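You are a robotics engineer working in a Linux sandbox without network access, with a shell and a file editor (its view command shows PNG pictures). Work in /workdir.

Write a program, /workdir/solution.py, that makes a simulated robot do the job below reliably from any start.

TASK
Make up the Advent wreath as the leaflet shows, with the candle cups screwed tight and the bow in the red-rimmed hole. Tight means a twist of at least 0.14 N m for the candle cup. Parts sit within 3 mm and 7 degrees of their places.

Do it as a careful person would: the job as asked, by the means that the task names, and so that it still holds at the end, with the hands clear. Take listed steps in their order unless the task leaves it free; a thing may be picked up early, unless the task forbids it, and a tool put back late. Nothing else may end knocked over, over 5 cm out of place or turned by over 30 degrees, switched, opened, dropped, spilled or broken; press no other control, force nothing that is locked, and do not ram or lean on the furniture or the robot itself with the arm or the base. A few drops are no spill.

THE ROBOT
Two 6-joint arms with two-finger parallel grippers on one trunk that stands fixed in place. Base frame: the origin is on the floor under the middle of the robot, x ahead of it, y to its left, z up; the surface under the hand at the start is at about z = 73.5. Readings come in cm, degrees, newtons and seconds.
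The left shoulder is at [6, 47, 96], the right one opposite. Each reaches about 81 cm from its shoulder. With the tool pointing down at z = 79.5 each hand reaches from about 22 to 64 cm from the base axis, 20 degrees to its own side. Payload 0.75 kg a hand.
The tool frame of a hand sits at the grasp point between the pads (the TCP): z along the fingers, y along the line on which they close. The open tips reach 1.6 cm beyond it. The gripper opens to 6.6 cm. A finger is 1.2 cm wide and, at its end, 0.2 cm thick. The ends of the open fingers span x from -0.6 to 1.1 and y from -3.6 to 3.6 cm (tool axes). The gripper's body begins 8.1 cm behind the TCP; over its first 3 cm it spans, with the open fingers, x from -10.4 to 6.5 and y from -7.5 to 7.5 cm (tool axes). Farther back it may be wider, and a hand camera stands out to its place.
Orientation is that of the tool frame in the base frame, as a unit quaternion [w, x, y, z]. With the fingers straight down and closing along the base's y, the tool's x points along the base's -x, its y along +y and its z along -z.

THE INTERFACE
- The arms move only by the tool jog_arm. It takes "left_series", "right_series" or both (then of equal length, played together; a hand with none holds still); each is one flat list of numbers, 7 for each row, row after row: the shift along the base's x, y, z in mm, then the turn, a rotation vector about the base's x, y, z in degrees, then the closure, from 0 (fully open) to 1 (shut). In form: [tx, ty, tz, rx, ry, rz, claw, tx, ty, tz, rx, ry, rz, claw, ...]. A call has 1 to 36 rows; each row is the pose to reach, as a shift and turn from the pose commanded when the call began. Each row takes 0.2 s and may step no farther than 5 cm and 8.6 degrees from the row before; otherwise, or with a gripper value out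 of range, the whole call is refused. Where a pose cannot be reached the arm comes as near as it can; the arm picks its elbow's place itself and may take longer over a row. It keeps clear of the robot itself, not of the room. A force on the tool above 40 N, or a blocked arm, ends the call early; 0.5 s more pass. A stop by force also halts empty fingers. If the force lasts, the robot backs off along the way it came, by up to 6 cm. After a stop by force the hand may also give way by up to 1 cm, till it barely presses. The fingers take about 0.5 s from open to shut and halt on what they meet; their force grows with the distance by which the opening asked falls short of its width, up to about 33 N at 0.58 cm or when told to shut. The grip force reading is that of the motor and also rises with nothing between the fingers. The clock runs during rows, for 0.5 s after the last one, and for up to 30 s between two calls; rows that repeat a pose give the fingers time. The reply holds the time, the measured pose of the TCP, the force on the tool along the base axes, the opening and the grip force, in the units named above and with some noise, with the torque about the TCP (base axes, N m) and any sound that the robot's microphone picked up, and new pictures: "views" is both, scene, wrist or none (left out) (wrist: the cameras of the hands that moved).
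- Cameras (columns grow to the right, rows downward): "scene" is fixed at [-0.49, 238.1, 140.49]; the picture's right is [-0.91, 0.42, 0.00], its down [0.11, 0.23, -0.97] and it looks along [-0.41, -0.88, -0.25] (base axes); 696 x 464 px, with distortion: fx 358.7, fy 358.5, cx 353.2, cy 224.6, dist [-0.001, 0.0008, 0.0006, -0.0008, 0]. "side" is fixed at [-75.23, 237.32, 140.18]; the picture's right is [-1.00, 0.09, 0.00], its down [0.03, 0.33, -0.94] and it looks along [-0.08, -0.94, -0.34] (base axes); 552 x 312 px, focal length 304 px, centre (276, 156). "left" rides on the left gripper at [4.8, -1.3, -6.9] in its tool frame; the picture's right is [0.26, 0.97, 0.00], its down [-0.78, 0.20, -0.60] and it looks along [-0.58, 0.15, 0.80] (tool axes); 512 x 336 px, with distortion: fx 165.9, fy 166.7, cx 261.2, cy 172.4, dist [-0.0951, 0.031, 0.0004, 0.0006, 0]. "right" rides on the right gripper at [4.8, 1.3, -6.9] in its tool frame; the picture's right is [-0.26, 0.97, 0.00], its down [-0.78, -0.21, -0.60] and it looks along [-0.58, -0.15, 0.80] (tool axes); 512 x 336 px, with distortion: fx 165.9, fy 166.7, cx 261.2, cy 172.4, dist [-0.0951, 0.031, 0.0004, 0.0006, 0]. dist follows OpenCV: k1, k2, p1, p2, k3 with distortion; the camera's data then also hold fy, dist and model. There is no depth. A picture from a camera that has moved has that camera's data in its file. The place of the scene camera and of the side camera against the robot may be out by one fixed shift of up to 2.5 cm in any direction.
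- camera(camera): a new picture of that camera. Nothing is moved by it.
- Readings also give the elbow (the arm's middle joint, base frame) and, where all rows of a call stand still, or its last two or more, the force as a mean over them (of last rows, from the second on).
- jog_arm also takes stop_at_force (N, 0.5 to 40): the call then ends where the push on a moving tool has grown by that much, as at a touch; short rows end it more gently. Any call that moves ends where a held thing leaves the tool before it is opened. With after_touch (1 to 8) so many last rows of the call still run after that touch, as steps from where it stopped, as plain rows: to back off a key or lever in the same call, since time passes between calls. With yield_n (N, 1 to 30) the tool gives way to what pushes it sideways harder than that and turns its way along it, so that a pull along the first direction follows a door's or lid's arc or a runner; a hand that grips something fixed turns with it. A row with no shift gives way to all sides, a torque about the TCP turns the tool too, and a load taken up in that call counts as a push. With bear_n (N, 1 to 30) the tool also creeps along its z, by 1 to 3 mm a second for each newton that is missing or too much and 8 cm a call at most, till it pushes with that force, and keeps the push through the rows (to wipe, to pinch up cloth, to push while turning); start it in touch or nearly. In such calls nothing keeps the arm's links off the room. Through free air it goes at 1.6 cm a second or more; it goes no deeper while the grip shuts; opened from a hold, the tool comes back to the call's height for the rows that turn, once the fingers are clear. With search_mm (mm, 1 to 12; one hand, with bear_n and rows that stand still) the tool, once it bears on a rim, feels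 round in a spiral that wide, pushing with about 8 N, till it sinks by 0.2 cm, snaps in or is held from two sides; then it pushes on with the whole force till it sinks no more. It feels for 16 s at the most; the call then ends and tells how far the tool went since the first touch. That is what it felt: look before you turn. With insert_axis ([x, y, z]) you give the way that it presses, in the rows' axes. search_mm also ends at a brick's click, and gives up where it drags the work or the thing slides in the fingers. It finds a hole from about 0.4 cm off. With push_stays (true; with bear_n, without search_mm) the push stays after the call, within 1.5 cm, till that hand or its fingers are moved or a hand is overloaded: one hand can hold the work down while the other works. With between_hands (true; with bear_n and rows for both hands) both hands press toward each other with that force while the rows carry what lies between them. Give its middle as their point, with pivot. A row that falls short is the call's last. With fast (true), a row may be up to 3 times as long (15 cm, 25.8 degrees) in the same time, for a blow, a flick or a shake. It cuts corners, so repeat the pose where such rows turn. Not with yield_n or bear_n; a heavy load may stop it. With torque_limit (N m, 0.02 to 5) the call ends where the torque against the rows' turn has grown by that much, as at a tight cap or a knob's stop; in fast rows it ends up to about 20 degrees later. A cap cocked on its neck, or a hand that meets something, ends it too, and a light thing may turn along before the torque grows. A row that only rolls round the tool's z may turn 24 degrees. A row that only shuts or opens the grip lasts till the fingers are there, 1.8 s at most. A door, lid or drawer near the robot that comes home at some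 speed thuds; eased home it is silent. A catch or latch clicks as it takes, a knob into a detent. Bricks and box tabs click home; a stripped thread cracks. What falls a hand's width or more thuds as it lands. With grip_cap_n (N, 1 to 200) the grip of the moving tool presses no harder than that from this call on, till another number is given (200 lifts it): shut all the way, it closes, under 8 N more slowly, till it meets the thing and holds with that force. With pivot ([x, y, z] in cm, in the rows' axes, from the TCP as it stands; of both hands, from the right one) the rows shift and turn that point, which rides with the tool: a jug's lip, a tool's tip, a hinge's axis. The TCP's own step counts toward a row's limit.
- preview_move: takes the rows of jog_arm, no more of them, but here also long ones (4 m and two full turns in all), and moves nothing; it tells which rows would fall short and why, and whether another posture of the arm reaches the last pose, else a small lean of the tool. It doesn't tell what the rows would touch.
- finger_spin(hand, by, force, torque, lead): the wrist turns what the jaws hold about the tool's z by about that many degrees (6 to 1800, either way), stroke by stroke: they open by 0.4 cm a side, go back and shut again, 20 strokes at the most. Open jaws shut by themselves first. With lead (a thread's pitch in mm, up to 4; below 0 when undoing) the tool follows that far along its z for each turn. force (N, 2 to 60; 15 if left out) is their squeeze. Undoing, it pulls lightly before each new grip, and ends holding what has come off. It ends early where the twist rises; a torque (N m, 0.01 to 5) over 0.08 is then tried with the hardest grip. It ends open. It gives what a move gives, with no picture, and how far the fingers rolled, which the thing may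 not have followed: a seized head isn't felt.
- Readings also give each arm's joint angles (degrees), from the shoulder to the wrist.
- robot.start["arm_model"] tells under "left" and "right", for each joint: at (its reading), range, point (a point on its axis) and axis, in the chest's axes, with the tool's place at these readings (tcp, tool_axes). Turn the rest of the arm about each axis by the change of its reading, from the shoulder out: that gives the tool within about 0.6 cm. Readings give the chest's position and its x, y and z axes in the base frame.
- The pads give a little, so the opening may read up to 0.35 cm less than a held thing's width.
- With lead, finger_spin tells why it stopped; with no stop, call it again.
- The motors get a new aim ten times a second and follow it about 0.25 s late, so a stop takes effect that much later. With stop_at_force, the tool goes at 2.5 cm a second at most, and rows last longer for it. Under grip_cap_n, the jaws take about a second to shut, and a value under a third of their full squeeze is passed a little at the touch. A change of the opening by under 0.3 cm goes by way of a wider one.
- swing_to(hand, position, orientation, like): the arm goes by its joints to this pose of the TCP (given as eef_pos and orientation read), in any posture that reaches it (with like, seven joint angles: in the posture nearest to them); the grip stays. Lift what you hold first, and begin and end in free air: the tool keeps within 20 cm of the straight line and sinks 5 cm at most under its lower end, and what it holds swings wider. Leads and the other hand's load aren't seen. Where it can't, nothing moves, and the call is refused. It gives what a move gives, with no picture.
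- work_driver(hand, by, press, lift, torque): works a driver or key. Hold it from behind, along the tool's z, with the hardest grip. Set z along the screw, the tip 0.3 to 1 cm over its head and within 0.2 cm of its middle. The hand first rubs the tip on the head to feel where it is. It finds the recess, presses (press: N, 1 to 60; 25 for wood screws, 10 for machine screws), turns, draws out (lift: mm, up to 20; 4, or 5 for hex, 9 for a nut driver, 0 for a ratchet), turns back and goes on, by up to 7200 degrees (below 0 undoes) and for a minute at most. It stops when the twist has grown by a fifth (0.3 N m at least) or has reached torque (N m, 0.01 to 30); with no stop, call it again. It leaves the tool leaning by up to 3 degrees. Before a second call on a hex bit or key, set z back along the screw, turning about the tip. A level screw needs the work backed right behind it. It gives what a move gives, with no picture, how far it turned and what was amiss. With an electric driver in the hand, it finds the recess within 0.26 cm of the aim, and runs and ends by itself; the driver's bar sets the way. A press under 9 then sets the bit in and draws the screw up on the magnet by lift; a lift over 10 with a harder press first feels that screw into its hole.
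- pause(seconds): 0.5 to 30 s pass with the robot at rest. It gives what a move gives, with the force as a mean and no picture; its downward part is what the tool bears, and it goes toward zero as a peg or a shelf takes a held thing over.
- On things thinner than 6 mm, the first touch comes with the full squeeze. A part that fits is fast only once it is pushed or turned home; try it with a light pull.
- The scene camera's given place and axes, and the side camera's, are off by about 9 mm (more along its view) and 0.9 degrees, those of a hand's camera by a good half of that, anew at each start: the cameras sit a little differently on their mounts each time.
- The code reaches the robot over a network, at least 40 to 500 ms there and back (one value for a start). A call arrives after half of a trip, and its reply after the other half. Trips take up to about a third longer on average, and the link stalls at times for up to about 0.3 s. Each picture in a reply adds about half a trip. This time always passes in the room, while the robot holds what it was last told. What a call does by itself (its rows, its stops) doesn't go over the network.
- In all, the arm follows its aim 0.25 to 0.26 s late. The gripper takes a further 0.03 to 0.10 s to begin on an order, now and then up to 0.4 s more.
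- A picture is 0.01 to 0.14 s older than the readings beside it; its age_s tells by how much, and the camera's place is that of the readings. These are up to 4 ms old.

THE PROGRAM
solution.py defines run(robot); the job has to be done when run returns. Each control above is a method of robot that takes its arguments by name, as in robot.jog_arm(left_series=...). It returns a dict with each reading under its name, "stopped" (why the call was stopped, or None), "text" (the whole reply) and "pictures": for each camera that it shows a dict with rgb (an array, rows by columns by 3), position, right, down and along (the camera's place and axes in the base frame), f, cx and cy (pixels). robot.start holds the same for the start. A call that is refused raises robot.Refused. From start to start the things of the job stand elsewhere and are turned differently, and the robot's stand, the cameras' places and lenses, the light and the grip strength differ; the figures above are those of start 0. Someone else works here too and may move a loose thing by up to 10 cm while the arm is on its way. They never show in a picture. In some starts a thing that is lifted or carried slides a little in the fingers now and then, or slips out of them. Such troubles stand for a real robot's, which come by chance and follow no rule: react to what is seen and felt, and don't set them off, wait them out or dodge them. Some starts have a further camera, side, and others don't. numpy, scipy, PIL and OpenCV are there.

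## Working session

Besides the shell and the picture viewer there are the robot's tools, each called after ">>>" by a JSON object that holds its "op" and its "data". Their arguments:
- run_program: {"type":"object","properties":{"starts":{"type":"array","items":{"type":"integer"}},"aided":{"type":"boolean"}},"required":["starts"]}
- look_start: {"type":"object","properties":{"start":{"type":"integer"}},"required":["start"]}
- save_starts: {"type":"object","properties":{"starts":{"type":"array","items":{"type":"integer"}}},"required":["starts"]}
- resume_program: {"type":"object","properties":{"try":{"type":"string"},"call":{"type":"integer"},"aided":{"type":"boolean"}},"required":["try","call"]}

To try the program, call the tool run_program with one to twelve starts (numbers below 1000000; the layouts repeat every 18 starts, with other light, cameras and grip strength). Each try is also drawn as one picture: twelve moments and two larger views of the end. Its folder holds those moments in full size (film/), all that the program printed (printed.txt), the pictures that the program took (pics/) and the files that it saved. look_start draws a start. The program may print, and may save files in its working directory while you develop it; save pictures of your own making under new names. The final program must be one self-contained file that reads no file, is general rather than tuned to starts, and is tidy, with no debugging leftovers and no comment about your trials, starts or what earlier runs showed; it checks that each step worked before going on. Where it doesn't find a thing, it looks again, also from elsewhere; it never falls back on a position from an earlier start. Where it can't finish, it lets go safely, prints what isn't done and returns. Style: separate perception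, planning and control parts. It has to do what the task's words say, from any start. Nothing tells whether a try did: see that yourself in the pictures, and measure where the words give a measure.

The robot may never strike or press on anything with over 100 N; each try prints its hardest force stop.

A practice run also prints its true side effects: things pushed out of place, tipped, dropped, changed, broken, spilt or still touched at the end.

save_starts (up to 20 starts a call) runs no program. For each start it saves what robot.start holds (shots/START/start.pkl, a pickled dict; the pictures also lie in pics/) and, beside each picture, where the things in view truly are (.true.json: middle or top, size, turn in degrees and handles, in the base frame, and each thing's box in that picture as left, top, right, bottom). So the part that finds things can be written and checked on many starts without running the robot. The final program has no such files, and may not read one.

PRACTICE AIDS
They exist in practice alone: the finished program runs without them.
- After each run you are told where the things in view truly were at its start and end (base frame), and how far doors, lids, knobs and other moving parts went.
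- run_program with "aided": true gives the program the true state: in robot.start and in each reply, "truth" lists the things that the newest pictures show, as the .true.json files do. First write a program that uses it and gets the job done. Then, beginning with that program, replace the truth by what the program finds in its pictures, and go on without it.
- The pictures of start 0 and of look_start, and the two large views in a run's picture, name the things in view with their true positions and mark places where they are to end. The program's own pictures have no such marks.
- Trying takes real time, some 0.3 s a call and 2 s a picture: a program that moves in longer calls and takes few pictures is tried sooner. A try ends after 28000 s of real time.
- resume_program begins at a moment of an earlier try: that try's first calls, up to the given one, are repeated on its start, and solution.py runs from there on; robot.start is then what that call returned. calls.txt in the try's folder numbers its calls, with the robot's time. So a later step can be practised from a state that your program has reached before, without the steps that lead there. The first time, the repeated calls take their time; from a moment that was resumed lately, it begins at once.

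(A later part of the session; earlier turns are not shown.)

```bash
cd /workdir; cat src/45_world.py src/20_shapes.py; cat dev/pl2.py dev/b7.py dev/b8.py dev/m1.py dev/lg.sh
```

```text
# ======================================================================
# Perception: what stands where
# ======================================================================

class World:
    """The wreath, the parts and the fixed things round them, as distances for the planner."""

    CELL = 0.25
    BOARD, RACK, RIM = 0.9, 2.5, 3.0
    CUP_SEAT = 0.05
    LEAFLET_DEPTH, LEAFLET_HEIGHT = 22.0, 27.0
    TRUNK_FRONT, TRUNK_TOP = 16.5, 89.0
    TABLE_DEPTH, TABLE_WIDTH = 46.0, 68.0

    def __init__(self, calibration):
        self.centre, self.yaw = calibration.values[:3].copy(), calibration.values[3]
        self.board = self.centre[2] - self.RIM
        self.area = np.array([[self.TRUNK_FRONT + 2, self.centre[1] - 66], [self.centre[0] + 38, self.centre[1] + 62]])
        self.cells = np.stack(np.meshgrid(*(np.arange(low, high, self.CELL) for low, high in self.area.T),
                                          indexing="ij"), axis=-1)
        self.to_board = np.full(self.cells.shape[:2], -1, np.float32)
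        self.to_rack = self.to_board + 50
        self.leaflet = self.centre[0] + RING + 4, self.centre[1] - 22, self.centre[1] + 22
        self.corner = self.centre[:2] + [self.TABLE_DEPTH, -self.TABLE_WIDTH]
        self.headroom = 14.0
        self.loose, self.seated = [], {}

    def site(self, index):
        return self.centre + RING * heading(BEARINGS[index] + self.yaw)

    def mark(self, index):
        return standing("hole" if SITES[index][1] == "hole" else "disc", self.site(index))

    def seat(self, index, kind):
        """Where a part belongs."""
        height = -2.2 if kind in PICKS else self.CUP_SEAT + (1.1 if kind in CANDLES else 0)
        return standing(kind, self.site(index) + height * UP)

    def topmost(self, index):
        return self.seat(index, self.seated[index][-1]) if self.seated.get(index) else self.mark(index)

    def parts(self, but=None):
        seated = [self.seat(index, kind) for index, kinds in self.seated.items() for kind in kinds]
        return [part for part in self.loose if part is not but] + seated

    def on_wreath(self, point):
        return abs(norm((point - self.centre)[:2]) - RING) < 3.5

    def plain_board(self, point):
        """Whether the board is known to lie all round under a point."""
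        return not self.on_wreath(point) and self.beside(point[None], self.to_board)[0] < -4

    def at_edge(self, point):
        """Whether the board is known to end near a point, so that a part may lean on its edge there."""
        return not self.headroom and abs(self.beside(point[None], self.to_board)[0]) < 2.5

    def sits(self, part, index):
        """Whether a part is in its place; a cup may have yet to be screwed down."""
        offset = part.centre - self.seat(index, part.kind).centre
        return norm(offset[:2]) < 0.5 and offset[2] < (1.2 if part.kind == "cup" else 0.4) and part.tilt < 10

    def level(self, height):
        return np.concatenate([self.cells, np.full(self.cells.shape[:2] + (1,), self.board + height)], axis=-1)

    def map_leaflet(self, views):
        """The leaflet is the pale thing that stands on the board behind the wreath."""
        (grey,), _ = consensus(views, self.level(0), ["grey"])
        x, y = self.cells[:, 0, 0], self.cells[0, :, 1]
        middle = grey[:, np.abs(y - self.centre[1]) < 10].mean(axis=1)
        rows = np.flatnonzero((middle > 0.4) & (x > self.centre[0] + RING))
        if len(rows):
            pale = (grey[rows[0]:rows[0] + 8].mean(axis=0) > 0.3) & (np.abs(y - self.centre[1]) < 30)
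            labels, _ = ndimage.label(ndimage.binary_closing(pale, iterations=12))
            span = y[labels == np.bincount(labels[labels > 0], minlength=1).argmax()]
            self.leaflet = x[rows[0]] - 1.0, span.min() - 0.5, span.max() + 0.5

    def map_ground(self, views):
        """Where the board ends and where the racks stand."""
        views = without(views, self.loose, 0.15)
        (grey,), weight = consensus(views, self.level(0), ["grey"])
        weight = np.minimum(weight, 1)
        table = ndimage.gaussian_filter(grey * weight, 4) > 0.55 * ndimage.gaussian_filter(weight, 4) + 1e-3
        self.to_board = self.CELL * signed_distance(~table)
        (rack,), weight = consensus(views, self.level(self.RACK - 0.2), ["rack"])
        rack = ndimage.binary_closing((rack > 0.55) & (weight > 0.5), iterations=3)
        self.to_rack = self.CELL * signed_distance(ndimage.binary_opening(rack, iterations=2))
        self.headroom = 0.0

    def beside(self, points, to_edge):
        """How far points lie beside the edge of something mapped; below zero over it."""
        inside = np.all((points[:, :2] > self.area[0]) & (points[:, :2] < self.area[1] - self.CELL), axis=1)
        return np.where(inside, sample(to_edge, (points[:, 1::-1] - self.area[0, ::-1]) / self.CELL), 50)

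    def slab_distance(self, points, to_edge, top):
        return corner_distance(self.beside(points, to_edge), points[:, 2] - top)

    def fixed_distance(self, points):
        """To the leaflet, the wreath, the robot's trunk, the walls and the spool in their corner."""
        x, y, z = points.T
        front, right, left = self.leaflet
        half, height = self.LEAFLET_DEPTH / 2, self.LEAFLET_HEIGHT
        slope = (np.abs(x - front - half) * height + (z - self.board - height) * half) / np.hypot(half, height)
        leaflet = corner_distance(slope, np.maximum(right - y, y - left))
        out = np.maximum(np.abs(np.hypot(x - self.centre[0], y - self.centre[1]) - RING) - 1.2, 0)
        wreath = np.hypot(out, np.maximum(z - self.centre[2] + 1.7, 0)) - 1.7
        trunk = np.maximum(x - self.TRUNK_FRONT, z - self.TRUNK_TOP)
        back, side = self.corner[0] - x, y - self.corner[1]
        spool = np.maximum(np.hypot(back - 9, side - 9) - 7.5, z - self.board - 8)
        return np.min([leaflet, wreath, trunk, back, side, spool], axis=0)

    def distance(self, points, without=(), give=0.0):
        """To the nearest thing, leaving out some loose parts and letting the others yield by a give."""
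        nearest = np.minimum(self.fixed_distance(points), points[:, 2] - self.board - self.headroom + self.BOARD)
        low = np.flatnonzero(points[:, 2] < self.board + 23)
        points, least = points[low], nearest[low]
        if len(low):
            least = np.minimum(least, self.slab_distance(points, self.to_board, self.board))
            least = np.minimum(least, self.slab_distance(points, self.to_rack, self.board + self.RACK))
        for part in self.parts():
            if part not in without:
                reach = part.shape.middle + 5
                near = np.flatnonzero((np.abs(points[:, 0] - part.centre[0]) < reach)
                                      & (np.abs(points[:, 1] - part.centre[1]) < reach))
                yields = give if part in self.loose and part.kind not in CANDLES else 0
                least[near] = np.minimum(least[near], part.distance(points[near]) + yields)
        nearest[low] = least
        return nearest


# ======================================================================
# Models of the parts and of the hand
# ======================================================================

MATERIALS = ("red", "gold", "cone", "wood", "wax", "purple", "pink", "rack", "grey", "green", "bare")


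def dome(middle, radius, angles):
    return [(middle + radius * np.sin(angle * RAD), radius * np.cos(angle * RAD)) for angle in angles]


class Shape:
    """A solid of revolution: convex pieces of (height, radius), stacked from the end that goes into the wreath."""

    SLANTS = 60

    def __init__(self, middle, pieces, spacing=0.3, shank=2.3):
        self.middle, self.spacing, self.shank = middle, spacing, shank
        self.materials = [MATERIALS.index(material) for material, _ in pieces]
        self.profiles = [np.array(profile, float) - [middle, 0] for _, profile in pieces]
        self.profile = np.vstack(self.profiles)
        self.width = self.profile[:, 1].max()
        self.top = self.profile[:, 0].max()
        # The two ends of a long shape are seen from different slants.
        self.stations = (0.5 - middle, self.top - 1) if self.top > 5 else (0,)

    def radius(self, height):
        """Radius at heights counted from the middle."""
        return np.max([np.interp(height, *profile.T, left=0, right=0) for profile in self.profiles], axis=0)

    def depth(self, axes):
        """How far the lowest point lies under the middle."""
        rise = axes[..., 2:]
        return np.max(self.profile[:, 1] * np.sqrt(1 - np.minimum(rise ** 2, 1)) - self.profile[:, 0] * rise, axis=-1)

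    def silhouette(self, slant):
        """Visible outline seen from a slant to the axis: rows of point, normal, piece and length."""
        plane = np.array([[-np.cos(slant), 0, np.sin(slant)], [0, 1, 0]])
        ways = heading(np.arange(1.5, 360, 3))[:, :2]
        normals = ways @ plane
        outward = unit(normals[:, :2])
        reaches = [np.c_[normals[:, 2], norm(normals[:, :2])] @ profile.T for profile in self.profiles]
        rows = []
        for piece, (profile, reach) in enumerate(zip(self.profiles, reaches)):
            height, radius = profile[reach.argmax(axis=1)].T
            corners = np.c_[outward * radius[:, None], height]
            corners = np.vstack([corners, corners[:1]])
            run = np.r_[0, np.cumsum(norm(np.diff(corners @ plane.T, axis=0)) + 1e-9)]
            count = int(run[-1] / (self.spacing * (0.6 if radius.max() < 0.6 else 1))) + 1
            stations = (np.arange(count) + 0.5) * run[-1] / count
            points, ahead, behind = (np.transpose([np.interp(stations + lead, run, column, period=run[-1])
                                                   for column in corners.T]) for lead in (0, 0.08, -0.08))
            normal = unit((ahead - behind) @ plane.T)[:, ::-1] * [1, -1] @ plane
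            seen = np.ones(count, bool)
            for neighbour, (its_profile, its_reach) in enumerate(zip(self.profiles, reaches)):
                if neighbour != piece:
                    covers = (points @ normals.T < its_reach.max(axis=1) + 0.04).all(axis=1)
                    hides = (neighbour > piece) == (slant < np.pi / 2) or abs(slant - np.pi / 2) < 0.2
                    joins = norm(points[:, :2]) < np.interp(points[:, 2], *its_profile.T, left=0, right=0)
                    seen &= ~(covers & (hides or self.materials[neighbour] == self.materials[piece]) | joins)
            rows.append(np.c_[points, normal, np.full(count, piece), np.full(count, run[-1] / count)][seen])
        return np.vstack(rows)

    def outlines(self):
        """Silhouettes for all slants, padded with rows of no length."""
        found = [self.silhouette((step + 0.5) * np.pi / self.SLANTS) for step in range(self.SLANTS)]
        table = np.zeros((self.SLANTS, max(map(len, found)), 8), np.float32)
        for step, rows in enumerate(found):
            table[step, :len(rows)] = rows
        return table

    def field(self):
        """Distance from the surface over height and radius, in cells of half a millimetre."""
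        return 0.05 * signed_distance(np.arange(0, 12, 0.05) < self.radius(np.arange(-12, 12, 0.05))[:, None])


STEM = ("wood", [(0, 0.05), (0.22, 0.285), (2.4, 0.285)])
CAP = ("gold", [(2.2, 0.48), (2.9, 0.48)])
BALL = dome(4.22, 1.6, range(-90, 91, 6))
CANDLE = [(0, 0.88), (0.5, 1.05), (11.7, 1.05), (12.9, 0.25)]
SHAPES = {
    "cup": Shape(2.3, [("gold", [(0, 1.0), (0.95, 1.0)]), ("gold", [(0.87, 1.88), (1.05, 1.9)]),
                       ("gold", [(1.0, 1.32), (3.3, 1.32)])], shank=-1),
    "bow": Shape(3.2, [STEM, ("red", [(2.2, 1.6), (2.5, 2.5), (3.1, 2.68), (3.9, 2.35), (4.7, 1.55), (5.15, 0.6)])],
                 0.4),
    "cone": Shape(3.5, [STEM, ("cone", [(2.2, 0.6), (2.5, 1.15), (2.9, 1.43), (3.5, 1.53), (4.2, 1.43), (5.0, 1.18),
                                        (5.8, 0.82), (6.35, 0.42)])]),
    "gold": Shape(4.22, [STEM, CAP, ("gold", BALL)]),
    "red": Shape(4.22, [STEM, CAP, ("red", BALL)]),
    "purple": Shape(6.5, [("wax", CANDLE)], 0.4),
    "pink": Shape(6.5, [("wax", CANDLE)], 0.4),
    "hole": Shape(0, [("bare", [(-0.02, 0.65), (0, 0.65)])], 0.15, -1),
    "disc": Shape(0, [("bare", [(-0.02, 0.9), (0, 0.9)])], 0.18, -1),
}
BAUBLES = ("gold", "red")
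PICKS = ("bow", "cone") + BAUBLES
CANDLES = ("purple", "pink")


class Part:
    """A part's kind, the place of its middle, and its axis, which points away from its foot."""

    def __init__(self, kind, centre, axis, quality=1.0):
        self.kind, self.shape, self.quality = kind, SHAPES[kind], quality
        self.centre, self.axis = np.array(centre, float), unit(axis)

    @property
    def foot(self):
        return self.centre - self.shape.middle * self.axis

    @property
    def tilt(self):
        return angle_between(self.axis, UP)

    def moved(self, place, axes):
        """The same part, taken from a frame's own axes into the frame's surroundings."""
        return Part(self.kind, place + axes @ self.centre, axes @ self.axis, self.quality)

    def within(self, place, axes):
        return self.moved(-axes.T @ place, axes.T)

    def distance(self, points):
        """From the part's surface, for points within 12 cm of it."""
        offset = points - self.centre
        height = offset @ self.axis
        radius = np.sqrt(np.maximum(np.sum(offset * offset, axis=-1) - height ** 2, 0))
        field = self.shape.field
        return field[np.clip((height + 12.025) / 0.05, 0, len(field) - 1).astype(int),
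                     np.minimum(radius / 0.05 + 0.5, field.shape[1] - 1).astype(int)]

    def spheres(self):
        """Centres and radii of spheres that stand in for the part."""
        heights = np.linspace(0.3 - self.shape.middle, self.shape.top - 0.5, 7)
        return self.centre + heights[:, None] * self.axis, self.shape.radius(heights)

    def hull(self, margin=0.0):
        """Points round each convex piece of the part."""
        circle = heading(np.arange(0, 360, 30))[:, :2] @ basis(self.axis)
        return [np.vstack([self.centre + (height + sign * margin) * self.axis + (radius + margin) * circle
                           for height, radius in profile for sign in (1, -1)]) for profile in self.shape.profiles]


def standing(kind, foot):
    return Part(kind, foot + SHAPES[kind].middle * UP, UP)


def finger_section(z):
    """A finger's extent along the tool's x, and its thickness, at a level along the tool's z."""
    return (np.interp(z, [-6.3, 1.5], [-3.3, -0.6]), np.interp(z, [-7.3, -3.8, 1.5], [2.3, 2.8, 1.05]),
            np.interp(z, [-5.1, 1.5], [2.7, 0.2]))


def finger_corners(gap, sign):
    z = np.linspace(-7.3, 1.5, 12)
    low, high, thickness = finger_section(z)
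    return np.vstack([np.c_[x, sign * (gap / 2 + share * thickness), z] for x in (low, high) for share in (0, 1)])


@functools.cache
def hand_spheres(gap):
    """Centres (tool frame) and radii of spheres that enclose the hand, with more room far from the tips."""
    rows = [(-0.5, y, -9.4, 3.2) for y in (-5.6, -1.9, 1.9, 5.6)] + [(0, 0, z, 4.2) for z in (-13, -16.5, -20)]
    rows += [(x, y, z, 3.1) for x, z in ((-8.2, -10.3), (-6.5, -12)) for y in (-0.8, 0.8)]
    rows += [(5, y, -7.7, 2.1) for y in (-1.2, 1.2)]
    for z in (1.4, 0.8, 0, -1, -2.2, -3.6, -5.3):
        low, high, thickness = finger_section(z)
        for x in np.linspace(low + thickness / 2, high - thickness / 2, 3):
            rows += [(x, sign * (gap + thickness) / 2, z, thickness / 2 + 0.06 * (1.5 - z)) for sign in (1, -1)]
    rows = np.array(rows, float)
    return rows[:, :3], rows[:, 3]
from kp import *
from calls import *
import sys
def setup(w):
    cal=Calibration(KIN,73.5)
    class R: start=ST
    arms=Arms(R,KIN,cal); arms.views(); p=Planner(arms,w); p.alone=True; return p
if __name__=='__main__':
  K=Keep('025_start20'); V,w=K[115]
  w.seated.pop(2); w.seated.pop(7)
  for i in (90,93,94,97):
    f=K[i][1]; w.loose=[q for q in w.loose if q.kind!='cone']+[f]; p=setup(w); g,c=grips_for('cone',False)
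    print(i,f.centre,f.axis,w.board,'rack dist',w.slab_distance(f.centre[None],w.to_rack,99))
    for p.leeway in (0.15,0.5,1.0,2):
        cost,pl,ax=p.best_poses('right',f,g,(f,)); m=p.next_move(2,[f]); print('  ',p.leeway,np.isfinite(cost).sum(),len(cost),cost.min(),m and m.cost)
from pl2 import *
import time
K=Keep('028_start55'); V,w=K[K.tags('survey')[0]]
for s in (8,5,12,1): w.seated[s]=['cup']
w.loose=[q for q in w.loose if q.kind not in('bow','cup')]
base=list(w.loose)
for kind,site,h in (('bow',0,1.95),('cup',1,1.0)):
  if kind=='cup': w.seated.pop(1)
  for xy in ((24.9,-12.7),(41.5,5),(30,-30),(45,-48),(28,38),(60,-25)):
    f=Part(kind,[*xy,w.board+h],-UP); w.loose=[q for q in base if norm(q.centre-f.centre)>6]+[f]; p=setup(w); t=time.time()
    for p.leeway in (0.15,0.4,0.7,1.2):
        m=p.next_move(site,[f])
        if m: break
    print(kind,xy,p.leeway,m and (m.side,round(m.cost,1),m.grip.axis,m.goal and (m.goal.centre,round(m.goal.tilt))),round(time.time()-t,1))
from pl2 import *
K=Keep('028_start55'); V,w=K[K.tags('survey')[0]]
for s in (8,5,12,1): w.seated[s]=['cup']
w.loose=[q for q in w.loose if q.kind not in('bow','cup')]
base=list(w.loose)
for kind,h in (('bow',1.95),('cup',1.0)):
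  G,c=grips_for(kind,False,True); p=setup(w)
  lean=np.array([round(np.arctan2(-g.axis[0],-g.axis[2])/RAD)%360 for g in G]); L=sorted(set(lean))
  fmt=lambda cost:' '.join('%5.1f'%min(cost[lean==l]) for l in L)
  print(kind,' '*22,' '.join('%5d'%l for l in L))
  for xy in ((24.9,-12.7),(41.5,5),(30,-30),(45,-48),(28.5,20.5),(60,-25)):
    f=Part(kind,[*xy,w.board+h],-UP); w.loose=[q for q in base if norm(q.centre-f.centre)>6]+[f]
    print('  take %-18s'%(xy,),fmt(np.min([p.best_poses(s,f,G,(f,))[0] for s in SIDES],0)+c))
  w.loose=base
  for tilt in (48,55,62,70,80,90):
    for name,sel in (('in',lambda r:norm(r.centre-w.centre)<6),('out',lambda r:norm(r.centre-w.centre)>6)):
      R=[r for r in p.rests(f,tilt) if sel(r)]
      print('  put %3d %-15s'%(tilt,name),fmt(np.min([p.best_poses(s,r,G)[0] for s in SIDES for r in R[::2]],0)))

_RNG=np.random.default_rng(START); _DROPS=[0]
def force_move(job,part,tilt,upended,inside=None):
    pl=job.planner; pl.alone=True; pl.leeway=0.3; G,c=grips_for(part.kind,False,upended); best=None
    rests=list(pl.rests(part,tilt)); 
    if inside is not None: rests=[r for r in rests if (norm(r.centre-job.world.centre)<RING)==inside]
    for side in SIDES:
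        cost,places,axes=pl.best_poses(side,part,G,(part,)); ok=np.flatnonzero(np.isfinite(cost))
        if not len(ok): continue
        for rest in rests:
            total=(cost+c)[ok]+pl.best_poses(side,rest,[G[i] for i in ok],(part,))[0]; i=ok[total.argmin()]
            if np.isfinite(total.min()) and (best is None or total.min()<best.cost): best=Move(total.min(),side,part,G[i],(places[i],axes[i]),rest)
    pl.alone=False; return best
def mess(job,kind,stages):
    w=job.world; near=w.centre
    for tilts,upended,inside in stages:
        for attempt in range(3):
            try:
                if job.troubles_in_a_row: job.recover()
                part=min([p for p in w.loose if p.kind==kind],key=lambda p:norm(p.centre-near))
                side=min(SIDES,key=lambda s:norm(job.kinematics[s].shoulder-part.centre))
                part=job.inspect(side,part); trace('MESS',kind,round(part.tilt),true_of(kind,part.centre))
                move=None
                for t in tilts:
                    move=move or force_move(job,part,t,upended,inside)
                trace('MESS move',move and move.goal.tilt)
                job.grasp(move); job.slide(move.side,5*UP,0.25); job.put_down(move.side,move.goal); near=move.goal.centre; break
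            except job.troubles as t: trace('MESS TROUBLE',repr(t)); job.troubles_in_a_row+=1
def exp(job):
    global STEPS
    mode=START%2
    if mode==0:
        fill=job.fill; done=set()
        def fill2(site,kind):
            if (site,kind) not in done:
                done.add((site,kind)); inside=bool(START//2%2)
                if (site,kind)==(1,'cup'): mess(job,'cup',[((105,100,95),False,None),((180,),True,inside)])
                if kind=='bow': mess(job,'bow',[((48,),False,True)]*int(min(p.tilt for p in job.world.loose if p.kind=='bow')<30)+[((150,135,120,110),False,inside)])
                if (site,kind)==(12,'pink'): mess(job,'pink',[((90,),False,False)])
            fill(site,kind)
        job.fill=fill2
    else:
        travel=job.travel; dropped=collections.Counter()
        def travel2(side,route,picture=False):
            held=job.arms.held[side]
            if held is not None and route is not None and _DROPS[0]<6 and _RNG.uniform()<0.3:
                arms=job.arms; q=arms.joints(side); share=_RNG.uniform(0.1,1); k=_RNG.integers(len(route)); _DROPS[0]+=1
                way=[q,*route]; arms.follow(side,[*route[:k],way[k]+share*(way[k+1]-way[k])],0.7)
                trace('DROP',held.kind,arms.pose(side)[0]); arms.set_gap(side,arms.gap(side)+1,hold=3); arms.set_gap(side,0,hold=2); route=route[k:]
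            travel(side,route,picture)
        job.travel=travel2
    job.make_up()
def _advance(job,site,kind):
    if _time.time()-_T0>LIMIT or _BAD[0]>=26: raise Enough
    trace('TIME',round(_time.time()-_T0),round(job.arms.reply['time']),'cpu',round(_time.process_time()))
    try: return _adv(job,site,kind)
    except job.troubles[:2]: _BAD[0]+=1; raise
    except Exception: _BAD[0]+=6; trace('CRASH',_tb.format_exc()); raise Trouble('crash')
Job.advance=_advance
#!/bin/bash
# lg.sh run from to [extra-exclude]
awk -v a=$2 -v b=$3 '{n=substr($1,2)+0} n>=a&&n<=b' /workdir/runs/$1/dev.log | grep -vE "${4:-travel|  back |  scan |TIME|  dry |  lower |  site }" | sed -E 's/ +/ /g; s/\[ /[/g; s/ \]/]/g; s/the commanded pose is now the measured one//; s/\(the readings are from after the stop[^)]*\)//' | cut -c1-${W:-190}
```

```bash
cd /workdir; cat dev/ed.py dev/kp.py dev/tr.py dev/build.py; ls runs | grep 029
```

```text
def sub(f,a,b):
    f='/workdir/'+f; s=open(f).read(); assert s.count(a)==1,(f,a,s.count(a)); open(f,'w').write(s.replace(a,b))
def block(f,start,end,new):
    f='/workdir/'+f; s=open(f).read(); a=s.index(start); b=s.index(end,a+1) if end else len(s); open(f,'w').write(s[:a]+new+s[b:])
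P='src/40_perception.py'; W='src/45_world.py'; L='src/50_planning.py'; C='src/60_control.py'; T='src/70_task.py'; S='src/20_shapes.py'
from viz import *
from calls import stream
def unplain(x,white):
    if isinstance(x,tuple) and len(x)==2 and x[0]=='View':
        v=View.__new__(View); d=dict(x[1]); v.rgb=cv2.imdecode(d.pop('png'),1); cl=cv2.imdecode(d.pop('clearpng'),0); v.__dict__.update(d)
        v.maps=np.uint8(255*material_maps(v.rgb,white[v.side])); v.clear=cl; return v
    if isinstance(x,tuple) and len(x)==2 and x[0]=='Part': return Part(*x[1])
    if isinstance(x,tuple) and len(x)==2 and x[0]=='World':
        w=World.__new__(World); w.__dict__.update({k:unplain(v,white) for k,v in x[1].items()})
        w.cells=np.stack(np.meshgrid(*(np.arange(l,h,w.CELL) for l,h in w.area.T),indexing='ij'),axis=-1)
        if w.to_rack.min()>=0 and w.to_rack.max()!=w.to_rack.min(): w.to_rack=w.CELL*signed_distance(w.to_rack==0); w.to_board=w.CELL*signed_distance(w.to_board==0)
        return w
    if isinstance(x,list): return [unplain(v,white) for v in x]
    return x
class Keep:
    def __init__(s,run,old=False):
        s.K=stream(f'/workdir/runs/{run}/keep.pkl'); w=s.K[0][2]
        s.optics={k:Optics(*v) if isinstance(v,tuple) else Optics(v,1.0) for k,v in w.items()}
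        if not old and not isinstance(w['left'],tuple) and s.tags('survey0'):
            x=s.K[s.tags('survey0')[0]][1]; V=unplain([v for i,v in enumerate(x[0][:16]) if i<2 or v[1]['gap']<6],s.optics)
            s.optics={k:optics_of([v for v in V if v.side==k],x[1][1]['centre']-3*UP) for k in w}
    def __getitem__(s,i): t,x,white,truth=s.K[i]; return unplain(x,s.optics)
    def tags(s,tag): return [i for i,k in enumerate(s.K) if k[0]==tag]
    def truth(s,i): T=s.K[i][3] or []; return T['things'] if isinstance(T,dict) else T

import os as _os, pickle as _pk, traceback as _tb, time as _time
np.set_printoptions(precision=2,suppress=True,linewidth=220)
_LOG=open('dev.log','w'); _KEEP=open('keep.pkl','wb'); _R=[None]; _N=[0]
def _plain(x):
    if isinstance(x,View):
        d={k:v for k,v in x.__dict__.items() if k not in('maps','rgb','clear')}; d['png']=cv2.imencode('.png',x.rgb)[1]; d['clearpng']=cv2.imencode('.png',x.clear)[1]; return ('View',d)
    if isinstance(x,Part): return ('Part',(x.kind,x.centre,x.axis,x.quality))
    if isinstance(x,World): return ('World',{k:_plain(v) for k,v in x.__dict__.items() if k!='cells'})
    if isinstance(x,(list,tuple)): return [_plain(v) for v in x]
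    return x
def trace(*a,keep=None):
    tag=''
    if keep is not None:
        tag='#%d'%_N[0]; _N[0]+=1; _pk.dump((a[0].strip(),_plain(keep),{k:tuple(v) for k,v in _R[0].job.optics.items()},_R[0].truth),_KEEP); _KEEP.flush()
    print('[%d]'%_R[0].n,*[('%.2f'%x if isinstance(x,float) else x) for x in a],tag,file=_LOG,flush=True)
class Rec:
    def __init__(s,robot):
        s._r=robot; s.start=robot.start; s.Refused=robot.Refused; s.n=0; s.truth=None; s.pics=0; s.log=open('calls.pkl','wb')
    def __getattr__(s,n):
        f=getattr(s._r,n)
        def g(**kw):
            s.n+=1; t0=_time.time(); r=f(**kw); r['wall']=_time.time()-t0; s.pics+=len(r.get('pictures') or ())
            if r.get('pictures') and r.get('truth'): s.truth=r['truth']
            _pk.dump((s.n,n,kw,{k:v for k,v in r.items() if k not in('pictures','truth')}),s.log)
            if r.get('stopped') or 'sound' in r['text'] or 'short' in r['text']: trace('      !!',said(r))
            return r
        return g
def true_of(name,near):
    T=_R[0].truth or []; T=T['things'] if isinstance(T,dict) else T
    name={'red':'red b','purple':'purple c'}.get(name,name); t=[x for x in T if name in x['name']]
    if not t: return None
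    x=min(t,key=lambda x:norm(np.array(x['centre'])-near)); return x['centre'],x['yaw'],x['tilt']
START=int(_os.getcwd().split('start')[-1]) if 'start' in _os.getcwd() else -1
def said(r): return ' / '.join(l for l in r['text'].split('\n') if not l.startswith(('left_','right_','chest','time','left joints','right joints','truth')))[:400]
def exp(job): job.make_up()
class Enough(BaseException): pass
_adv=Job.advance; _T0=_time.time(); LIMIT=5400; _BAD=[0]
def _advance(job,site,kind):
    if _time.time()-_T0>LIMIT or _BAD[0]>=18: raise Enough
    trace('TIME',round(_time.time()-_T0),round(job.arms.reply['time']),'cpu',round(_time.process_time()))
    try: return _adv(job,site,kind)
    except job.troubles[:2]: _BAD[0]+=1; raise
    except Exception: _BAD[0]+=6; trace('CRASH',_tb.format_exc()); raise Trouble('crash')
Job.advance=_advance
def run(robot):
    _R[0]=robot=Rec(robot); t0=_time.time()
    try:
        robot.job=job=Job(robot); exp(job)
    except Enough: print('enough')
    except Exception: trace(_tb.format_exc()); print(_tb.format_exc()[-200:])
    trace('END calls',robot.n,'pics',robot.pics,'wall',round(_time.time()-t0),'cpu',round(_time.process_time())); robot.log.close()
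import sys,glob,re
src=''.join(open(f).read() for f in sorted(glob.glob('/workdir/src/*.py')))
open('/workdir/dev/sol.py','w').write(src+'\ndef trace(*a,**k): pass\n')
if sys.argv[1:]:
    out=src+'\n'+''.join(open('/workdir/dev/'+f).read() for f in sys.argv[1:])
else:
    out=''.join(l for l in src.splitlines(True) if not l.rstrip().endswith('# dev'))
open('/workdir/solution.py','w').write(out)
029_start100
029_start101
029_start102
029_start103
029_start104
029_start105
029_start106
029_start107
029_start108
029_start109
029_start110
029_start111
```

```bash
cd /workdir/dev; for r in 102 105 106; do echo == $r; grep -nE "TROUBLE|DROP|MESS" ../runs/029_start$r/dev.log | cut -c1-150 | head -24; done
```

```text
== 102
299:[370] MESS cup 0 ([36.9, 37.4, 76.0], -166.0, 0) 
300:[370] MESS move 105.00 
317:[390] MESS cup 103 ([27.3, 20.0, 76.1], -64.0, 105) 
318:[390] MESS move 180.00 
357:[434]   TROUBLE Trouble('the left arm fell short') 
366:[438]   TROUBLE Trouble('the left arm fell short') 
375:[443]   TROUBLE Trouble('the left arm fell short') 
384:[448]   TROUBLE Trouble('the left arm fell short') 
393:[453]   TROUBLE Trouble('the left arm fell short') 
402:[458]   TROUBLE Trouble('the left arm fell short') 
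411:[462]   TROUBLE Trouble('the left arm fell short') 
498:[572] MESS bow 0 ([27.6, -28.7, 77.0], 145.0, 0) 
499:[572] MESS move 48.00 
516:[593] MESS bow 49 ([39.0, 5.1, 76.2], -160.0, 48) 
517:[593] MESS move 135.00 
524:[600] MESS TROUBLE Trouble('no way to put the bow down') 
535:[615] MESS bow 53 ([39.7, 5.3, 76.3], -85.0, 47) 
536:[615] MESS move 150.00 
543:[621] MESS TROUBLE Trouble('no way to put the bow down') 
555:[638] MESS bow 45 ([38.8, 5.5, 76.3], 109.0, 47) 
556:[638] MESS move 135.00 
563:[645] MESS TROUBLE Trouble('no way to put the bow down') 
795:[903]   TROUBLE Trouble('no way to put the gold down') 
993:[1124] MESS pink 0 ([53.7, 31.2, 81.2], -90.0, 0) 
== 105
155:[173] DROP cup [47.65 21.53 83.95] 
157:[177]   TROUBLE Trouble('the cup slipped out') 
200:[204] DROP cup [49.85  9.09 83.11] 
202:[207]   TROUBLE Trouble('the cup slipped out') 
375:[411]   TROUBLE Trouble('the part is out of reach') 
381:[416]   TROUBLE Trouble('the part is out of reach') 
388:[421]   TROUBLE Trouble('the part is out of reach') 
394:[425]   TROUBLE Trouble('the part is out of reach') 
400:[430]   TROUBLE Trouble('the part is out of reach') 
406:[435]   TROUBLE Trouble('the part is out of reach') 
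412:[439]   TROUBLE Trouble('the part is out of reach') 
418:[442]   TROUBLE Trouble('the part is out of reach') 
425:[448]   TROUBLE Trouble('the part is out of reach') 
431:[451]   TROUBLE Trouble('the part is out of reach') 
437:[455]   TROUBLE Trouble('the part is out of reach') 
444:[461]   TROUBLE Trouble('the part is out of reach') 
450:[465]   TROUBLE Trouble('the part is out of reach') 
456:[469]   TROUBLE Trouble('the part is out of reach') 
462:[473]   TROUBLE Trouble('the part is out of reach') 
468:[478]   TROUBLE Trouble('the part is out of reach') 
481:[489] DROP bow [ 44.92 -25.21  84.17] 
483:[493]   TROUBLE Trouble('the bow slipped out') 
590:[542]   TROUBLE Trouble('the right arm fell short') 
623:[578] DROP bow [31.93  0.98 84.07] 
== 106
255:[300]   TROUBLE Trouble('the cup is no longer there') 
396:[460] MESS cup 0 ([63.6, 28.1, 76.0], -99.0, 0) 
397:[460] MESS move 105.00 
413:[480] MESS cup 105 ([27.2, 4.6, 76.1], -66.0, 104) 
414:[480] MESS move 180.00 
450:[519]   TROUBLE Trouble('the part is out of reach') 
456:[522]   TROUBLE Trouble('the part is out of reach') 
462:[526]   TROUBLE Trouble('the part is out of reach') 
468:[530]   TROUBLE Trouble('the part is out of reach') 
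474:[534]   TROUBLE Trouble('the part is out of reach') 
480:[538]   TROUBLE Trouble('the part is out of reach') 
486:[541]   TROUBLE Trouble('the part is out of reach') 
492:[544]   TROUBLE Trouble('the part is out of reach') 
498:[547]   TROUBLE Trouble('the part is out of reach') 
505:[551]   TROUBLE Trouble('the part is out of reach') 
511:[554]   TROUBLE Trouble('the part is out of reach') 
517:[558]   TROUBLE Trouble('the part is out of reach') 
523:[562]   TROUBLE Trouble('the part is out of reach') 
531:[568]   TROUBLE Trouble('the part is out of reach') 
537:[571]   TROUBLE Trouble('the part is out of reach') 
544:[575] MESS bow 45 ([31.6, -45.6, 76.3], 100.0, 47) 
545:[575] MESS move 150.00 
552:[581] MESS TROUBLE Trouble('no way to put the bow down') 
566:[601] MESS TROUBLE Trouble('the bow has moved') 
```

```bash
cd /workdir; cat src/60_control.py | sed -n 1,215p
```

```text
# ======================================================================
# Control: moving the arms in true coordinates
# ======================================================================

class Trouble(Exception):
    """Something went otherwise than planned, and the step has to begin afresh."""


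class Arms:
    """Turns true joint paths into rows, allowing for zero errors, sag and the joints' dead band."""

    SAG = np.array([0.17, 0.15])
    DEAD_BAND = np.array([0.27, 0.12, 0.38, 0.12, 0.12, 0.25])
    LOADED_BAND = 0.085
    ROWS = 36

    def __init__(self, robot, kinematics, calibration):
        self.robot, self.kinematics, self.calibration = robot, kinematics, calibration
        self.reply = robot.start
        self.aim = {side: self.reading(side) - self.sag(side, self.reading(side)) for side in SIDES}
        self.claw = dict.fromkeys(SIDES, 0.0)
        self.held = dict.fromkeys(SIDES)

    def reading(self, side):
        """Joint readings, sharpened by the finer reading of the tool's place."""
        q = np.array(self.reply[side + "_joint angles"], float)[Kinematics.MOVING]
        place, _, pivots, spins = self.kinematics[side].chain(q)
        jacobian = np.cross(spins, place - pivots).T * RAD
        miss = np.array(self.reply[side + "_eef_pos"]) - place
        return q + jacobian.T @ np.linalg.solve(jacobian @ jacobian.T + 0.1 * np.eye(3), miss)

    def joints(self, side):
        q = self.reading(side)
        return q + self.calibration.joint_error(side, q)

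    def pose(self, side):
        return self.kinematics[side].forward(self.joints(side))

    def gap(self, side):
        return self.reply[side + "_finger_gap"]

    def coming_gap(self, side):
        return self.gap(side) if self.claw[side] == 1 else OPEN * (1 - self.claw[side])

    def slipped(self, side):
        return self.held[side] is not None and self.gap(side) < 0.55 * width_of(self.held[side].kind)

    def force(self, side):  # dev
        return np.array(self.reply[side + "_wrist_force"])  # dev

    def sag(self, side, q):
        return np.r_[0, self.SAG * self.kinematics[side].load(q), 0, 0, 0]

    def dead_band(self, side, q):
        return self.DEAD_BAND + np.r_[0, self.LOADED_BAND * abs(self.kinematics[side].load(q)[0]), 0, 0, 0, 0]

    def at_ease(self, side):
        """The commanded joints, brought within the dead band of where the arm rests."""
        q = self.reading(side)
        rest, room = q - self.sag(side, q), self.dead_band(side, q) + 0.1
        return np.clip(self.aim[side], rest - room, rest + room)

    def resync(self, side):
        self.aim[side] = self.at_ease(side)

    def ease(self, side):
        """Stop pressing on anything."""
        self.send(side, self.subdivide(side, [self.at_ease(side)], 0.5))

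    def come_free(self, side):
        """Rise from a press that may have shifted the commanded pose, and take that up again in free air."""
        self.nudge(side, 1.8 * UP, rows=4, hold=1)
        self.resync(side)

    def views(self):
        pictures = self.reply["pictures"]
        return {side: self.calibration.adopt(View(pictures[side], side, self.reading(side), self.gap(side)))
                for side in SIDES if side in pictures}

    def look(self, sides):
        """Pictures from some hands, once they stand still."""
        still = {side + "_series": 2 * ([0.0] * 6 + [self.claw[side]]) for side in sides}
        self.reply = self.robot.jog_arm(**still, views="wrist")
        return self.views()

    def commands(self, side, path):
        """Commanded joints that bring the true joints along a path."""
        q = self.reading(side)
        play = self.aim[side] - q + self.sag(side, q)
        commands = []
        for true in path:
            wanted = true - self.calibration.joint_error(side, true)
            step = wanted - q
            share = np.clip(np.abs(step) / 0.08, 0, 1)
            play = play + share * (np.sign(step) * self.dead_band(side, wanted) - play)
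            q = wanted
            commands.append(q - self.sag(side, q) + play)
        return commands

    def subdivide(self, side, commands, pace):
        """Add commands in between so that no row is longer than the pace allows."""
        forward = self.kinematics[side].forward
        dense, previous = [], self.aim[side]
        for q in commands:
            fine = np.linspace(previous, q, 2 + int(np.abs(q - previous).max() / 2))
            poses = [forward(point) for point in fine]
            cost = np.cumsum([0] + [max(norm(b[0] - a[0]) / 4.5, norm(turn_vector(b[1] @ a[1].T)) / 7.8,
                                        np.abs(fine[1] - fine[0]).max() / 10) / pace
                                    for a, b in zip(poses, poses[1:])]) + 1e-6 * np.arange(len(fine))
            shares = np.interp(np.linspace(0, cost[-1], 1 + int(np.ceil(cost[-1])))[1:], cost,
                               np.linspace(0, 1, len(fine)))
            dense += [previous + share * (q - previous) for share in shares]
            previous = q
        return dense

    def send(self, side, commands, picture=False, **options):
        """Play commanded joints as rows. Returns False if they were stopped."""
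        forward = self.kinematics[side].forward
        for first in range(0, len(commands), self.ROWS):
            chunk = commands[first:first + self.ROWS]
            origin, axes = forward(self.aim[side])
            series = [float(value) for place, turned in map(forward, chunk)
                      for value in (*(10 * (place - origin)), *turn_vector(turned @ axes.T), self.claw[side])]
            if picture and first + self.ROWS >= len(commands):
                options["views"] = "wrist"
            self.reply = self.robot.jog_arm(**{side + "_series": series}, **options)
            self.aim[side] = chunk[-1]
            if self.reply["stopped"]:
                self.resync(side)
                return False
        return True

    def follow(self, side, path, pace=1.0, settle=1, learn=0.5, **options):
        """Run a true joint path; in free air, learn from where it ends. Returns False if it was stopped."""
        commands = self.subdivide(side, self.commands(side, path), pace)
        if not self.send(side, commands + commands[-1:] * settle, **options):
            return False
        self.aim[side] = self.aim[side] - learn * np.clip(path[-1] - self.joints(side), -1.5, 1.5)
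        return True

    def line(self, side, place, axes=None, step=1.5):
        """True joint path along a straight line from the present pose, or None if it leaves the reach."""
        origin, start = self.pose(side)
        spin = np.zeros(3) if axes is None else turn_vector(axes @ start.T)
        count = int(np.ceil(max(norm(place - origin) / step, norm(spin) / 6, 1e-3)))
        path, previous = [], self.joints(side)
        for share in np.arange(1, count + 1) / count:
            previous = self.kinematics[side].inverse(origin + share * (place - origin), turn(share * spin) @ start,
                                                     previous)
            if previous is None:
                return None
            path.append(previous)
        return path

    def point(self, side, local):
        place, axes = self.pose(side)
        return place + axes @ local

    def nudge(self, side, shift=(0, 0, 0), spin=(0, 0, 0), rows=1, hold=0, **options):
        """Plain rows from the commanded pose, for work in contact."""
        shift, spin = np.asarray(shift, float), np.asarray(spin, float)
        shares = np.minimum(np.arange(1, rows + hold + 1) / rows, 1)
        series = [float(value) for share in shares for value in (*(10 * share * shift), *(share * spin),
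                                                                  self.claw[side])]
        place, axes = self.kinematics[side].forward(self.aim[side])
        aim = self.kinematics[side].inverse(place + shift, turn(spin) @ axes, self.aim[side])
        if aim is not None:
            self.aim[side] = aim
        self.reply = self.robot.jog_arm(**{side + "_series": series}, **options)
        if self.reply["stopped"] or "bear_n" in options:
            self.resync(side)
        return self.reply

    def set_gap(self, side, gap, hold=1, **options):
        self.claw[side] = float(np.clip(1 - gap / OPEN, 0, 1))
        return self.nudge(side, hold=hold, **options)

    def slide(self, side, shift, pace=0.4, **options):
        """Shift the tool along a straight line. Returns False if it can't or was stopped."""
        path = self.line(side, self.pose(side)[0] + shift)
        return path is not None and self.follow(side, path, pace, **options)

    def lower(self, side, local, depth, lag):
        """Go down in small steps till a point has sunk by a depth or trails its command by a lag. Returns how far."""
        start, asked, sunk = self.point(side, local)[2], 0.0, 0.0
        while sunk < depth and asked - sunk < lag:
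            self.nudge(side, -0.25 * UP, rows=2)
            asked, sunk = asked + 0.25, start - self.point(side, local)[2]
            trace("      lower", asked, round(sunk, 2), self.point(side, local), self.force(side), self.gap(side))  # dev
        return sunk


class Plumb:
    """Lands a held part's foot on a spot. Each joint always arrives from one side, so errors repeat and are learnt."""

    BACK_OFF = np.array([0.5, 0.4, 0.5, 0.7, 0.5, 0.7])

    def __init__(self, arms, side, axes):
        self.arms, self.side, self.axes = arms, side, axes
        self.error, self.rehearsals = np.zeros(3), 0
        place, _, pivots, spins = arms.kinematics[side].chain(arms.joints(side))
        rising = np.linalg.solve(np.vstack([np.cross(spins, place - pivots).T, spins.T]), np.r_[UP, 0, 0, 0])
        self.back_off = np.copysign(self.BACK_OFF, rising)

    def foot(self):
        return self.arms.point(self.side, self.arms.held[self.side].foot)

    def down(self, goal, run):
        """Postures that bring the foot straight down onto a goal."""
        place, q = goal - self.error - self.axes @ self.arms.held[self.side].foot, self.arms.joints(self.side)
        path = [self.arms.kinematics[self.side].inverse(place + height * UP, self.axes, q)
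                for height in np.linspace(run, 0, 1 + int(np.ceil(run / 0.3)))]
        if any(posture is None for posture in path):
```

```bash
cd /workdir/dev; W=230 bash lg.sh 029_start102 420 440 "  back |  scan |TIME|  dry |  lower |  site "; echo; W=230 bash lg.sh 029_start105 535 546 "  back |  scan |TIME|  dry |  lower |  site "; grep -hE "fell short|!!.*short" ../runs/029_*/dev.log ../runs/028_*/dev.log ../runs/027_*/dev.log | cut -c1-330 | sed -E 's/^\[[0-9]+\] +//' | sort | uniq -c | sort -rn | head -12
```

```text
[420] travel left 2 [25. 34. 106. 38. 76. 54.] [0. -0.1 -0.5 -0.8 0.3 0.8] 
[430] STEP 1 cup 
[431] travel left 1 [21. 35. 102. 33. 76. 61.] [0. -0.2 0.1 0.1 -0.2 -0.2] 
[433] travel left 2 [65. 28. 101. -18. 65. 38.] [0.1 0.2 -0.4 0.3 0.1 -0.1] 
[433] inspect cup [27.95 19.98 75.9] [-0.54 -0.35 -0.46] 106 0.82 #29
[433] move left 18.30 1.20 [-0.1 0. 0.88] [-0.87 0. -0.5] [41.42 1.86 76.76] 
[434] !! left hand out of reach, approached as far as the arm can: row 13 (row 13: the arm would meet the robot's body; short by 0.1 cm and 5.0 degrees) 
[434] travel left 1 [71. 41. 94. -32. 85. -50.] [-1.3 -2. 0.8 1.4 -2.6 11.2] 
[434] TROUBLE Trouble('the left arm fell short') 
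[435] STEP 1 cup 
[436] travel left 1 [46. 43. 79. 8. 97. -94.] [-0. -0.2 0.5 -0.5 -0.1 -0.5] 
[437] travel left 1 [66. 26. 103. -22. 63. 45.] [-0.1 -0. 0.2 0.3 -0.5 -0.8] 
[437] inspect cup [28.03 19.93 75.89] [0.09 -0.05 -0.02] 106 0.84 #30
[437] move left 16.20 0.70 [-0.1 0. 0.88] [-0.87 0. -0.5] [41.42 1.86 76.76] 
[438] !! left hand out of reach, approached as far as the arm can: row 14 (row 14: the arm would meet the robot's body; short by 0.2 cm and 10.0 degrees) 
[438] travel left 1 [71. 41. 93. -32. 86. -49.] [-1. -1.9 1.1 0.9 -2.5 9.9] 
[438] TROUBLE Trouble('the left arm fell short') 
[439] STEP 1 cup 
[440] travel left 1 [34. 15. 122. 33. 41. -84.] [-0.1 0.1 0.2 -0.6 0. -0.4] 

[535] travel right 1 [11. -2. 130. -13. 74. -19.] [-0.4 0.3 -1.1 0.5 0.5 -0.7] 
[536] travel right 1 [47. 42. 70. -59. 71. -116.] [0.4 0.6 -1.1 0.8 0.6 -0.8] 
[537] travel right 1 [-7. 26. 78. -7. 65. -111.] [-0.4 0.6 -1.3 -0.1 1.1 -0.4] 
[537] recheck purple [-0.05 -0.01 -0.06] 0.86 0.99 
[537] recheck purple [0.12 -0.01 -0.02] 0.97 0.99 
[537] recheck purple [0.05 -0.05 0.01] 0.96 0.91 
[537] recheck pink [0.08 -0.04 -0.07] 0.85 0.75 
[537] recheck red [0.08 -0.12 0.] 0.67 0.61 
[537] recheck gold [0.07 -0.12 -0.16] 0.68 0.66 
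[537] recheck cone [-0.07 0.02 0.16] 0.64 0.71 
[537] recheck red [-0.06 -0.05 0.09] 0.64 0.68 
[537] recheck cone [0. -0.09 0.08] 0.61 0.63 
[537] recheck cone [-0. 0.21 -0.22] 0.52 0.61 
[537] recheck gold [-0.08 0.03 0.01] 0.51 0.58 
[537] recheck cone [0.11 -0.07 -0.] 0.57 0.56 
[537] recheck cup [0.16 -0.14 -0.29] 0.66 0.62 
[538] travel right 1 [27. -21. 118. 0. 83. 27.] [-0.2 0.7 -0.3 0.1 -0.1 -0.3] 
[538] search None 22 Counter() #48
[539] travel right 1 [27. 40. 77. 10. 85. 96.] [0.1 -0.1 0. -0.4 0.1 0.] 
[540] travel right 1 [53. 24. 105. -26. 63. 70.] [0.2 -0. 0.1 0.2 -0.2 0.3] 
[540] inspect bow [37.37 -24.1 76.3] [0.07 0.09 0.04] 179 0.61 #49
[540] move right 56.30 0.15 [0.08 0. 0.97] [-0.71 0. 0.71] [40.6 3.64 77.05] 
[542] !! right hand out of reach, approached as far as the arm can: row 6 (row 6: the arm would meet the robot's body; short by 0.6 cm and 8.0 degrees) 
[542] travel right 2 [56. 18. 138. -96. 35. -35.] [2.5 -1.8 -2. 11.4 1.8 13.7] 
[542] TROUBLE Trouble('the right arm fell short') 
[543] STEP 0 bow 
[544] travel right 1 [51. 51. 65. -19. 97. 20.] [0.3 0. -0.3 -0.2 0.4 -0.] 
[546] travel right 2 [15. 53. 68. 20. 106. 25.] [0.2 -0.1 0.2 0. -0.1 0.5] 
      7 TROUBLE Trouble('the left arm fell short') 
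      4 TROUBLE Trouble('the right arm fell short') 
      1 !! right hand out of reach, approached as far as the arm can: row 7 (row 7: the arm would meet the robot's body; short by 0.7 cm and 0.0 degrees) 
      1 !! right hand out of reach, approached as far as the arm can: row 6 (row 6: the arm would meet the robot's body; short by 0.6 cm and 8.0 degrees) 
      1 !! right hand out of reach, approached as far as the arm can: row 3 (row 3: the arm would meet the robot's body; short by 0.6 cm and 0.0 degrees) 
      1 !! right hand out of reach, approached as far as the arm can: row 21 (row 21: the arm would meet the robot's body; short by 0.5 cm and 2.0 degrees) 
      1 !! right hand out of reach, approached as far as the arm can: row 20 (row 20: the arm would meet the robot's body; short by 0.6 cm and 3.0 degrees) 
      1 !! right hand out of reach, approached as far as the arm can: row 2 (row 2: the arm would meet the robot's body; short by 0.5 cm and 1.0 degrees) 
      1 !! right hand out of reach, approached as far as the arm can: row 2 (row 2: the arm would meet the robot's body; short by 0.3 cm and 0.0 degrees) 
      1 !! right hand out of reach, approached as far as the arm can: row 18 (row 18: the arm would meet the robot's body; short by 1.1 cm and 9.0 degrees) 
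      1 !! right hand out of reach, approached as far as the arm can: row 1 (row 1: the arm would meet the robot's body; short by 1.2 cm and 7.0 degrees) 
      1 !! right hand out of reach, approached as far as the arm can: row 1 (row 1: the arm would meet the robot's body; short by 1.2 cm and 1.0 degrees) 
```

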